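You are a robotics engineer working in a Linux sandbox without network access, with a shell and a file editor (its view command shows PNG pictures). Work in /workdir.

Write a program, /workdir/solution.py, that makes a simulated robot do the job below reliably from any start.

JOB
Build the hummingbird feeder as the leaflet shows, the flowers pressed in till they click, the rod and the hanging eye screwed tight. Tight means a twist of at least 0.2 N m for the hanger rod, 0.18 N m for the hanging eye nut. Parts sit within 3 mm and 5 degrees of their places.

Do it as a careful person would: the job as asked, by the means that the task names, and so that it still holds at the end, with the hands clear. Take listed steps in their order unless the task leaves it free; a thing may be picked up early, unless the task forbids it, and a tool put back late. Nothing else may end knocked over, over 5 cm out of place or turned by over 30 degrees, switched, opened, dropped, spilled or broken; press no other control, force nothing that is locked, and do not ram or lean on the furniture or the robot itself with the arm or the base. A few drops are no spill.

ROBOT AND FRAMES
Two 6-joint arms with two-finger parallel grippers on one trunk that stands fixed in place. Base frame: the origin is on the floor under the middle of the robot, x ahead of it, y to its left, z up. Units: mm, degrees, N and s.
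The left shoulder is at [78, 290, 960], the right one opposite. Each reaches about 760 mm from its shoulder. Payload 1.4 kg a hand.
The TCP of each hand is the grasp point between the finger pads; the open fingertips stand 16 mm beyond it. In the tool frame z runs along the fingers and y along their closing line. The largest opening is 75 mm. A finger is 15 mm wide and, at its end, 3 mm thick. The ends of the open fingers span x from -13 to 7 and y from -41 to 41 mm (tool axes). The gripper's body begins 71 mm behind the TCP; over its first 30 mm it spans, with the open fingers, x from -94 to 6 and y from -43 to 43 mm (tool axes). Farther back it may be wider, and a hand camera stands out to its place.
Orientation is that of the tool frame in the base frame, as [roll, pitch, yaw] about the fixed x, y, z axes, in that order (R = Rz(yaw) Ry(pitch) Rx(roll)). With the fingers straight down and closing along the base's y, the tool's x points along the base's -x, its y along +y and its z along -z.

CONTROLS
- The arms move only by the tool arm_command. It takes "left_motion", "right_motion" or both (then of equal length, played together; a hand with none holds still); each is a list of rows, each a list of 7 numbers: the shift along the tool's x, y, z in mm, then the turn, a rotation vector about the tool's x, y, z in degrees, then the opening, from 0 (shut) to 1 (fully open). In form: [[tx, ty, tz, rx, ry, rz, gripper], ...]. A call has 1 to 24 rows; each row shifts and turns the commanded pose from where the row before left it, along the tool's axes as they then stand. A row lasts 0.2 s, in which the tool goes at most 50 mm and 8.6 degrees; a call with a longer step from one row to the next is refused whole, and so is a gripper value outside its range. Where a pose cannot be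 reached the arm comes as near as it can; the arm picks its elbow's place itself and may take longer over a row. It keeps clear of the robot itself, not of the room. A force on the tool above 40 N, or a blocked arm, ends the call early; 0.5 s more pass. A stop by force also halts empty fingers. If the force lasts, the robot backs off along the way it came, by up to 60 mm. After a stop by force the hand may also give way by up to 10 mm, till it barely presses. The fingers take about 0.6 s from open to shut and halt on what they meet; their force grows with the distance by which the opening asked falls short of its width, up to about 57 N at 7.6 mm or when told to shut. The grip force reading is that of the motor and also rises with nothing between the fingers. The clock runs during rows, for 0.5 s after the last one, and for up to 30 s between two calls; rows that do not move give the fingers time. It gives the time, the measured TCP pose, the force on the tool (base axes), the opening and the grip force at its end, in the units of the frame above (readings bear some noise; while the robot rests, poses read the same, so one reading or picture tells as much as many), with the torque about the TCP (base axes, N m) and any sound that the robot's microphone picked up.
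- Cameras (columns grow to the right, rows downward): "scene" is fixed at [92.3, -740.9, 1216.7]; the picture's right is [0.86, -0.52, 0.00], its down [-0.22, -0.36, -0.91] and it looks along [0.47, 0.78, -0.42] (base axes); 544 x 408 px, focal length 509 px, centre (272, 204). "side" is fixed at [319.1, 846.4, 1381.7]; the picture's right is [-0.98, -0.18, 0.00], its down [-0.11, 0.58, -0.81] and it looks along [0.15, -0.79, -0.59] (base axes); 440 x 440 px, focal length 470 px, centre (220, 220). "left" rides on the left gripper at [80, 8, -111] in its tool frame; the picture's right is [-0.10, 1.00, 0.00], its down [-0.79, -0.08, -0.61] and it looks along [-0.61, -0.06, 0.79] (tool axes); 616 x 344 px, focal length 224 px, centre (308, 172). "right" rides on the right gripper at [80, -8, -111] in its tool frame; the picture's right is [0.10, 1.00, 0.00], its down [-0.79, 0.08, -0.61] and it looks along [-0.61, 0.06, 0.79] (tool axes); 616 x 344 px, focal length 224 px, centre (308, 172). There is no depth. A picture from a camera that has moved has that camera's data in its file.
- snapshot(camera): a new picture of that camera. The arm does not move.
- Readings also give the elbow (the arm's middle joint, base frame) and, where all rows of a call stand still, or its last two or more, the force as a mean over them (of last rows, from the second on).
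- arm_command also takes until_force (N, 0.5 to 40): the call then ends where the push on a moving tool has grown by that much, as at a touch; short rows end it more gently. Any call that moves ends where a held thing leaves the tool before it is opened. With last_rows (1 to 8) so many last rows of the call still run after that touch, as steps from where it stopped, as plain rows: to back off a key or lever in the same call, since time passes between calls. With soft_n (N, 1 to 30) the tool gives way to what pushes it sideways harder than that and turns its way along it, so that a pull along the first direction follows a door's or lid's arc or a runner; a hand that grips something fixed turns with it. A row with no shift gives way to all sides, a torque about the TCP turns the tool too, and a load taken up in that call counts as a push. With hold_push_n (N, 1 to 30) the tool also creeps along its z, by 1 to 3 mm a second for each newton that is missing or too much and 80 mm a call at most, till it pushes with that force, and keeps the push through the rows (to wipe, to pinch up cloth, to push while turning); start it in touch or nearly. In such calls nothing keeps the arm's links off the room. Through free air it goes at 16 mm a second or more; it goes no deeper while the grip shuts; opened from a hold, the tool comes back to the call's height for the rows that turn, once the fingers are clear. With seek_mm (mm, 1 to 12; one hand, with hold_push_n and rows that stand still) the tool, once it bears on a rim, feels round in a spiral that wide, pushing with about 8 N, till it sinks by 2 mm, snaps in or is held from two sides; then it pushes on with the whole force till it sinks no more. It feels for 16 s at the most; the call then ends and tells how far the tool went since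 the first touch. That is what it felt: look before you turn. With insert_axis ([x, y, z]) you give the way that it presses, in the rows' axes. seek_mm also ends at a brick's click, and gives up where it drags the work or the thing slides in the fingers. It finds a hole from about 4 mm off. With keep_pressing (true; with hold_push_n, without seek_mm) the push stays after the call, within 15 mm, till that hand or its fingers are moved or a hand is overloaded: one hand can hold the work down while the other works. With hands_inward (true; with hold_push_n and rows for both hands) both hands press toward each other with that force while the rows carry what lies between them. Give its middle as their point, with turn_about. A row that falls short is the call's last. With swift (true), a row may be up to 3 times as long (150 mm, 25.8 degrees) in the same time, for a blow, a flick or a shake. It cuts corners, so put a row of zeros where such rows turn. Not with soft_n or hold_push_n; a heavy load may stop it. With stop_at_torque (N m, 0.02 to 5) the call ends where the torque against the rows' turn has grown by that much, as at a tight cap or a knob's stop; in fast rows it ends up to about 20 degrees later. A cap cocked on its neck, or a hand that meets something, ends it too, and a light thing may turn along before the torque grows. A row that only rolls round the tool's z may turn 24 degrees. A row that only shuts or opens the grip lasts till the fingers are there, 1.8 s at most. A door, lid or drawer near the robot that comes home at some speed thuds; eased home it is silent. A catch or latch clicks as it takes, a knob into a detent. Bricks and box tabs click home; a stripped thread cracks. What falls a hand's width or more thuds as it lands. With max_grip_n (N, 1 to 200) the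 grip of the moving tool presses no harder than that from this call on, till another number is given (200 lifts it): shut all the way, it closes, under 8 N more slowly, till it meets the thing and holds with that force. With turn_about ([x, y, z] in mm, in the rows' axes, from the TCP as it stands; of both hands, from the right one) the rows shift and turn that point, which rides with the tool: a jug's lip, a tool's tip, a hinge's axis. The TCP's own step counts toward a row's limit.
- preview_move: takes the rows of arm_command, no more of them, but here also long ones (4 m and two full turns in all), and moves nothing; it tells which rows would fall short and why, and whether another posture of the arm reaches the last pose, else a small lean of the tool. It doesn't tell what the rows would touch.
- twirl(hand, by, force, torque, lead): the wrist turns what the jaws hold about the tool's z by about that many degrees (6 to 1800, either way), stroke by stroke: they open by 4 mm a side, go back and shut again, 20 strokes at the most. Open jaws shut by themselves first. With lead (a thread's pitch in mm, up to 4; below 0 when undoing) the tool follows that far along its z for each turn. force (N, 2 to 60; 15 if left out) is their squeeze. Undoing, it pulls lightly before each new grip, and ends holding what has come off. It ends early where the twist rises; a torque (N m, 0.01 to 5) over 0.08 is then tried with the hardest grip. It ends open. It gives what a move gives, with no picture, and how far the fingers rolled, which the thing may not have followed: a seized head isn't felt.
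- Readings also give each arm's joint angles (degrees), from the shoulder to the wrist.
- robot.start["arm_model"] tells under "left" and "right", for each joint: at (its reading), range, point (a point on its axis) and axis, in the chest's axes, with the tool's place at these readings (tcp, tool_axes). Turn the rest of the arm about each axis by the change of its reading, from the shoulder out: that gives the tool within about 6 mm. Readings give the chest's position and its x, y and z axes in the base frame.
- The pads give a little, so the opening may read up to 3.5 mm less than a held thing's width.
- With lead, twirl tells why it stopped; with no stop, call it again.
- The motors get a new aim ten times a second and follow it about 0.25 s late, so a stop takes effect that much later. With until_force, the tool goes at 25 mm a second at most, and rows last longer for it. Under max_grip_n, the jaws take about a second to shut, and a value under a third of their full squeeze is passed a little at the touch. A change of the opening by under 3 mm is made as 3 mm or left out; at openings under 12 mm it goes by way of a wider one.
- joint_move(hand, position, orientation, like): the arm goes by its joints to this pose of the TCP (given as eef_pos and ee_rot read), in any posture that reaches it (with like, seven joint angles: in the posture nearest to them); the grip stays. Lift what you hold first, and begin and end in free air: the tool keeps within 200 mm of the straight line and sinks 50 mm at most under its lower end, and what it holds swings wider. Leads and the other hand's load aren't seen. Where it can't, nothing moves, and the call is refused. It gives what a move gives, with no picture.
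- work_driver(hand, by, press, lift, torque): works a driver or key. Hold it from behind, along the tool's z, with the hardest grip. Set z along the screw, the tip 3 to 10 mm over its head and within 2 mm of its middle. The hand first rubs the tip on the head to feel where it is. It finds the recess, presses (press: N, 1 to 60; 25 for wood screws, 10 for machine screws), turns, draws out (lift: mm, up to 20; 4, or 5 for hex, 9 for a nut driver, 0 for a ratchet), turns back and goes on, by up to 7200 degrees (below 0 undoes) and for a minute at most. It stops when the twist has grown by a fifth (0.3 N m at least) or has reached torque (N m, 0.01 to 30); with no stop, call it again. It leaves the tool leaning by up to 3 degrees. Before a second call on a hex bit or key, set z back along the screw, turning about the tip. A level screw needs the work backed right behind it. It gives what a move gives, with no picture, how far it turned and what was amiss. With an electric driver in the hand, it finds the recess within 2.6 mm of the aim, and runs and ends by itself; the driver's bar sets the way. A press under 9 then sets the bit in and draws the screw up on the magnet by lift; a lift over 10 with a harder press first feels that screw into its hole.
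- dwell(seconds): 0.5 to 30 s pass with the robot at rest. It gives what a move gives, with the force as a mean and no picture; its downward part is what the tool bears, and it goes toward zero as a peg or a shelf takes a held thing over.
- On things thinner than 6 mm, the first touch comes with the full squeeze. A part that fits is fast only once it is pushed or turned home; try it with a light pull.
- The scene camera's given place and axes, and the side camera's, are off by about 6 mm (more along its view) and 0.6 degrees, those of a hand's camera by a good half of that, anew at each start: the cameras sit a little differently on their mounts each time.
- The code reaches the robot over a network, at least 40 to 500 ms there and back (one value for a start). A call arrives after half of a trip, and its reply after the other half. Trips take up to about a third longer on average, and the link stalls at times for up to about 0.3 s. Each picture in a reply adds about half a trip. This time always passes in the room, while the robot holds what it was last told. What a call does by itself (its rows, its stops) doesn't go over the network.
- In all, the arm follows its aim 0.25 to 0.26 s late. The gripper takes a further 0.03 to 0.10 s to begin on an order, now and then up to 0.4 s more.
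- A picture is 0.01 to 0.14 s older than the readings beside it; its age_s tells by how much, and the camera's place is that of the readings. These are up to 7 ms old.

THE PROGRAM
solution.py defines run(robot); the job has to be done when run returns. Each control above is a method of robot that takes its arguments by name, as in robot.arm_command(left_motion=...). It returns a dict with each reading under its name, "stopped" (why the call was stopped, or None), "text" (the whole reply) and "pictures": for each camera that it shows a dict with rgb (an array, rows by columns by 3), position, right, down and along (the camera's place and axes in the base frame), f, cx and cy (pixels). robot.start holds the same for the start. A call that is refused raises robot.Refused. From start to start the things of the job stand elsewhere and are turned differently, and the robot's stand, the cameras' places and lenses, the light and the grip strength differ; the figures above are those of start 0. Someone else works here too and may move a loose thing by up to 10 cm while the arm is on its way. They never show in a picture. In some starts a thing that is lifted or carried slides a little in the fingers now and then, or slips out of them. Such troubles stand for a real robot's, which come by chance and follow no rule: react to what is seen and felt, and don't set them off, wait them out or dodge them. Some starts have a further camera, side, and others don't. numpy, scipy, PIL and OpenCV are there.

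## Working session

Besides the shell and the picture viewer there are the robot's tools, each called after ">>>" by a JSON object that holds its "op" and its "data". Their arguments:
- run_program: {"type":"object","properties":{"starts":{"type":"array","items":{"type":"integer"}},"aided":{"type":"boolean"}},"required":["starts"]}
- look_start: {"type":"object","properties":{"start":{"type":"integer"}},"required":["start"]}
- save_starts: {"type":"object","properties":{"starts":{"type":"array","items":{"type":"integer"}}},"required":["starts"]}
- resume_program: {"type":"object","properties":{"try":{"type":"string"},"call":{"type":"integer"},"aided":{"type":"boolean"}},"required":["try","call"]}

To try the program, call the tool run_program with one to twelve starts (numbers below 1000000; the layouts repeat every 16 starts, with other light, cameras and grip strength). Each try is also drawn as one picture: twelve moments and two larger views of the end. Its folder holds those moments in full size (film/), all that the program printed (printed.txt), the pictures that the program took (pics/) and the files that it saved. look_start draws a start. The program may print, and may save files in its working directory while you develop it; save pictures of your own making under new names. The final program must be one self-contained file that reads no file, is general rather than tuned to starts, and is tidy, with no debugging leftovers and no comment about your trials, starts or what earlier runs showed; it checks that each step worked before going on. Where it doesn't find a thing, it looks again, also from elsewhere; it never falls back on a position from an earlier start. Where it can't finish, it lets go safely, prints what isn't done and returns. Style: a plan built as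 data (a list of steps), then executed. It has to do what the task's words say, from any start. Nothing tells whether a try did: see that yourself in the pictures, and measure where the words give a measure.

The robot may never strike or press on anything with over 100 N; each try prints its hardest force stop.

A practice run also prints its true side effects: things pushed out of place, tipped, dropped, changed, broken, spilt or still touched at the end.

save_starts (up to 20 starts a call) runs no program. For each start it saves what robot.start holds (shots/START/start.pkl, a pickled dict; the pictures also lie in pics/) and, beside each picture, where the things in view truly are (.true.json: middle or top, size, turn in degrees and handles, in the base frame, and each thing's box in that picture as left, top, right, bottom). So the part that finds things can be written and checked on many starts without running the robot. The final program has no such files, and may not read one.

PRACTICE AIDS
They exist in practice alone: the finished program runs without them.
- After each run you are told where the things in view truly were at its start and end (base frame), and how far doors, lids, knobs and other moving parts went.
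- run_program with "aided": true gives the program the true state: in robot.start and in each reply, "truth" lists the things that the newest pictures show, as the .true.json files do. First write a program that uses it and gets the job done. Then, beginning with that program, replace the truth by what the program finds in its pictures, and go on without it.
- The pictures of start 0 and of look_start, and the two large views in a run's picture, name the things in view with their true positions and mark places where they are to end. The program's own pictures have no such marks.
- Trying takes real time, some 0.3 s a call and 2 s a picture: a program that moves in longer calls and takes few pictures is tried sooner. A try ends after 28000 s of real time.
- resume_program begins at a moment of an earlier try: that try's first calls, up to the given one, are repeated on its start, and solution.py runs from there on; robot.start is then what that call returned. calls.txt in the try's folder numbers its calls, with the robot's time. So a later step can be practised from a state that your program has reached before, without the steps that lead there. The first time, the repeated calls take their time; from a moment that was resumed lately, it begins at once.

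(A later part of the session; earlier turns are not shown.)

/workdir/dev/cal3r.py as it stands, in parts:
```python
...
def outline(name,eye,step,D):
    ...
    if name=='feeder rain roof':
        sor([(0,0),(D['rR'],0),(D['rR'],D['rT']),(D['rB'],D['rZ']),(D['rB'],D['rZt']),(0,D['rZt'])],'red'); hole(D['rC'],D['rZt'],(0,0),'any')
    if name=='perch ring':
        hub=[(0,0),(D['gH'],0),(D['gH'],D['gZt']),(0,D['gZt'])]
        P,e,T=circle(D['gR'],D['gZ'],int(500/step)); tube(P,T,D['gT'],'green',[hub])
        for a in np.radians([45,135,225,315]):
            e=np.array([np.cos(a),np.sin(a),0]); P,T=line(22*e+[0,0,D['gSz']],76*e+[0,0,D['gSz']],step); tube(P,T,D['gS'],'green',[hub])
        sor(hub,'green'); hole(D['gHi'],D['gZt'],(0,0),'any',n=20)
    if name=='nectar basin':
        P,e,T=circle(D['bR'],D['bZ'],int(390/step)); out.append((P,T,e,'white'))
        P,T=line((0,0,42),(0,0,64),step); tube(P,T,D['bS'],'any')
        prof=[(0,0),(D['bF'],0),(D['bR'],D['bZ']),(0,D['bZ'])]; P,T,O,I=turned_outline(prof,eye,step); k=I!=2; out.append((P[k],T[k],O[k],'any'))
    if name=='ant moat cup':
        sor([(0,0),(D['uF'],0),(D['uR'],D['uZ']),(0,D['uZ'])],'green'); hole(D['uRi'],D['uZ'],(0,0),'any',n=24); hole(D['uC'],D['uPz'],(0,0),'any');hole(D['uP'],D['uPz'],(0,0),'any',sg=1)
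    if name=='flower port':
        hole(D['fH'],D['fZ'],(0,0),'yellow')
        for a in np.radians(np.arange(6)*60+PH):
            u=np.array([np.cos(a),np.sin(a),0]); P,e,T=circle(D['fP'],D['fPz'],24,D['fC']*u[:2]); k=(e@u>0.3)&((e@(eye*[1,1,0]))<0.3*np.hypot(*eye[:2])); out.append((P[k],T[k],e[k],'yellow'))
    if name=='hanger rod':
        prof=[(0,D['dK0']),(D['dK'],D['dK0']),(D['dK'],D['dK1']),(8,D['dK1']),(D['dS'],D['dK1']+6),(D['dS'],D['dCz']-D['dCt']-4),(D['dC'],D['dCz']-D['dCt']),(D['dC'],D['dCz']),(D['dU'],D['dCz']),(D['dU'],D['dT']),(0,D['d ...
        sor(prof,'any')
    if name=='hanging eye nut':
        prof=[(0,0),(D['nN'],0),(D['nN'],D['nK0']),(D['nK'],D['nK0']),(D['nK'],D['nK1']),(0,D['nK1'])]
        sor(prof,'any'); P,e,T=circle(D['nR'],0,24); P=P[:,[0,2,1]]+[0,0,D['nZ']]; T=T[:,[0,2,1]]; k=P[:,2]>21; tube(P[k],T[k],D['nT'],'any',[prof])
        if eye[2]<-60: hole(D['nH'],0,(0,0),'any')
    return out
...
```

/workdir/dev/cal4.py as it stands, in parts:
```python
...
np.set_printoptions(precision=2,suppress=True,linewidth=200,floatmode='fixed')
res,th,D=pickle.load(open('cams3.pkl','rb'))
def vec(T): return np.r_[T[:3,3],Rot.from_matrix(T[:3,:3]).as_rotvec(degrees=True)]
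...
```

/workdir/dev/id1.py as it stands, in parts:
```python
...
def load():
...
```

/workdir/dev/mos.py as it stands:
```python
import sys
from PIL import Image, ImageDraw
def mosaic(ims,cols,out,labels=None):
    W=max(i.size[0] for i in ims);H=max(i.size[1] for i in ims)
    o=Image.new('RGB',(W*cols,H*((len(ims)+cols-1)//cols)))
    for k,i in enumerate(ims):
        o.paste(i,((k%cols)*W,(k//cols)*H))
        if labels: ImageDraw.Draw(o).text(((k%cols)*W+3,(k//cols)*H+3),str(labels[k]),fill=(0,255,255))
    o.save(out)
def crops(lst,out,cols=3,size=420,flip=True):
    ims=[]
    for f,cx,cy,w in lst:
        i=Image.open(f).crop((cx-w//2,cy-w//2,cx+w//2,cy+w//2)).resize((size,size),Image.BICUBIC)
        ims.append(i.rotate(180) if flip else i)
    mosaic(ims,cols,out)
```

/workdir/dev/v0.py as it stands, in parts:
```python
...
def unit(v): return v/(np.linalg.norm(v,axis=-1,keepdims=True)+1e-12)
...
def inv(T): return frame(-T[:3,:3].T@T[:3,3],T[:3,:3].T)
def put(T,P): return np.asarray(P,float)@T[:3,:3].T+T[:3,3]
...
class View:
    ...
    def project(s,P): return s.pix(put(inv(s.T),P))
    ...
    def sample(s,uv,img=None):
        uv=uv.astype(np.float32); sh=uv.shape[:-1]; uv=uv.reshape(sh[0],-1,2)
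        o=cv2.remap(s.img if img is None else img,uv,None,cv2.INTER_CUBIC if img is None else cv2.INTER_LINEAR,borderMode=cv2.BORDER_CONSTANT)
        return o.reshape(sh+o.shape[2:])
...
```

View /tmp/c.png

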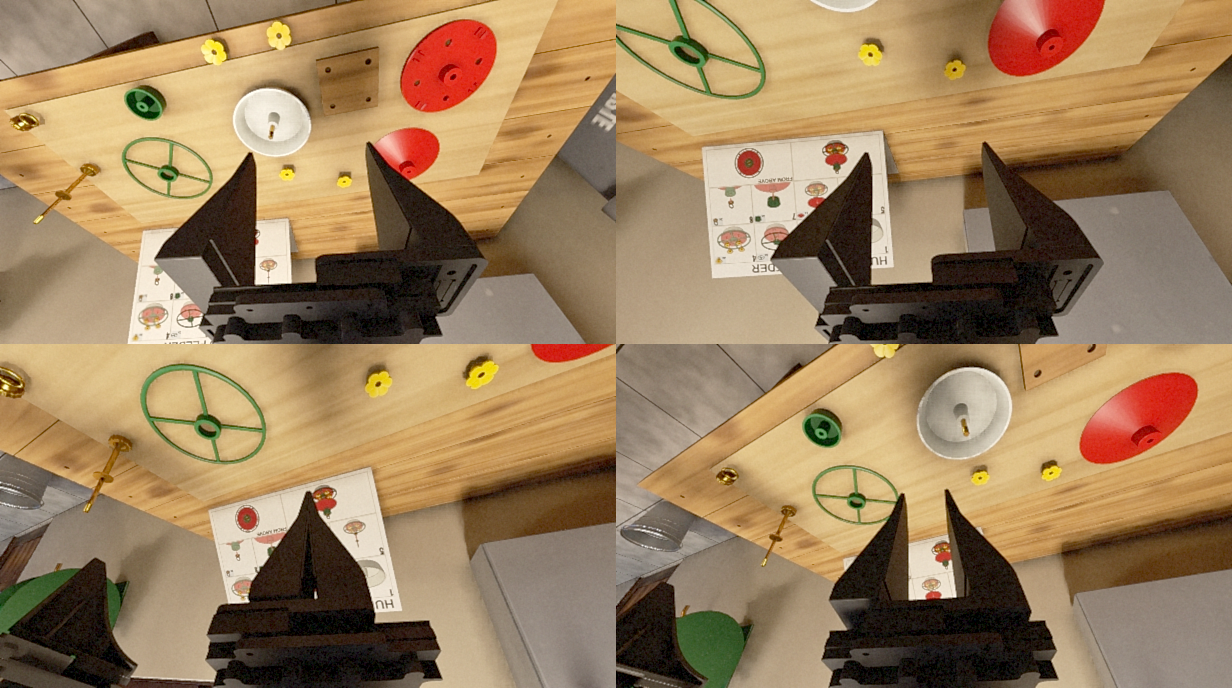

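```bash
cd /workdir/dev; rm /tmp/c.png; python3 - < /tmp/a.py && echo ok
```

```text
1.12 5 scene right [ 0.18 -0.92 -0.36]
1.24 10 scene right [-0.06 -0.9  -0.44]
1.24 7 scene right [ 0.4 -0.9 -0.2]
1.12 4 scene left [ 0.73  0.57 -0.38]
ok
```

View /tmp/c.png

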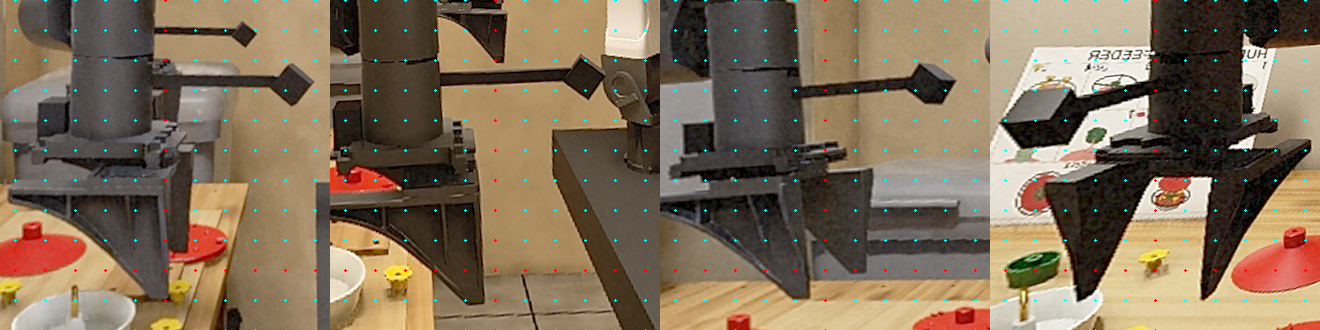

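```bash
cd /workdir/dev
rm -f /tmp/c.png; python3 - <<'E'
import pickle,numpy as np
from v0 import *
from PIL import Image
from mos import *
res,th,D=pickle.load(open('cams3.pkl','rb'))
print({k:round(float(v),1) for k,v in D.items()})
if isinstance(th,dict): print(th.keys()); th=list(th.values())[0]
ims=[]
for want,size,cz,cnt in (('hanging eye nut',28,19,3),('hanger rod',24,8,2),('hanger rod',24,76,1),('hanger rod',20,128,1),('flower port',22,12,2),('nectar basin',30,48,1)):
    c=[]
    for run in res:
        for cam,v,last in res[run]:
            for name,T in th:
                if name!=want: continue
                p=put(T,[0,0,cz]); pc=put(inv(v.T),p); uv=v.project(p); e=unit(v.T[:3,3]-p)
                if pc[2]>40 and 30<uv[0]<v.img.shape[1]-30 and 25<uv[1]<v.img.shape[0]-25 and not(230<uv[0]<400 and uv[1]>140): c.append((np.linalg.norm(pc)/v.f*(.5+abs(e[2])),v,p,e))
    c.sort(key=lambda x:x[0])
    for sc,v,p,e in c[:2*cnt:2]:
        x=unit(np.cross([0,0,1],e)); y=np.cross(x,e); a,b=np.meshgrid(*[np.linspace(-size,size,240)]*2)
        ims.append(Image.fromarray((255*(np.clip(v.sample(v.project(p+a[...,None]*x+b[...,None]*y)),0,255)/255)**.7).astype(np.uint8))); print(want,round(np.degrees(np.arcsin(e[2]))),end='; ')
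mosaic(ims,5,'/tmp/c.png')
E
```

```text
{'cR': 67.5, 'cZ0': 0.1, 'cZ1': 9.0, 'cSk': 67.5, 'cB': 12.8, 'cH': 44.0, 'cHr': 4.1, 'cZh': 9.0, 'cC': 4.4, 'cZt': 27.8, 'rR': 74.2, 'rB': 13.4, 'rZ': 24.7, 'rT': 2.0, 'rC': 3.2, 'rZt': 43.2, 'gR': 84.7, 'gT': 3.3, 'gZ': 2.8, 'gH': 18.6, 'gHi': 13.1, 'gS': 3.2, 'gSz': 2.2, 'gZt': 15.5, 'bR': 64.2, 'bZ': 33.6, 'bF': 53.4, 'bS': 3.6, 'bRi': 60.0, 'bP': 7.5, 'bPz': 36.0, 'uR': 26.7, 'uF': 23.7, 'uZ': 23.7, 'uRi': 23.7, 'uP': 8.0, 'uPz': 27.7, 'uC': 3.3, 'fC': 9.3, 'fP': 7.2, 'fZ': 21.3, 'fH': 3.5, 'fPz': 23.3, 'dK': 14.4, 'dK0': 3.5, 'dK1': 12.6, 'dS': 3.8, 'dC': 11.7, 'dCz': 79.6, 'dCt': 3.0, 'dU': 2.8, 'dT': 138.2, 'nK': 13.1, 'nK0': 4.2, 'nK1': 11.4, 'nN': 7.2, 'nR': 11.1, 'nT': 1.5, 'nZ': 26.6, 'nH': 4.1}
hanging eye nut 28; hanging eye nut 62; hanging eye nut 65; hanger rod 23; hanger rod 31; hanger rod 4; hanger rod 16; flower port 35; flower port 44; nectar basin 22; 
```

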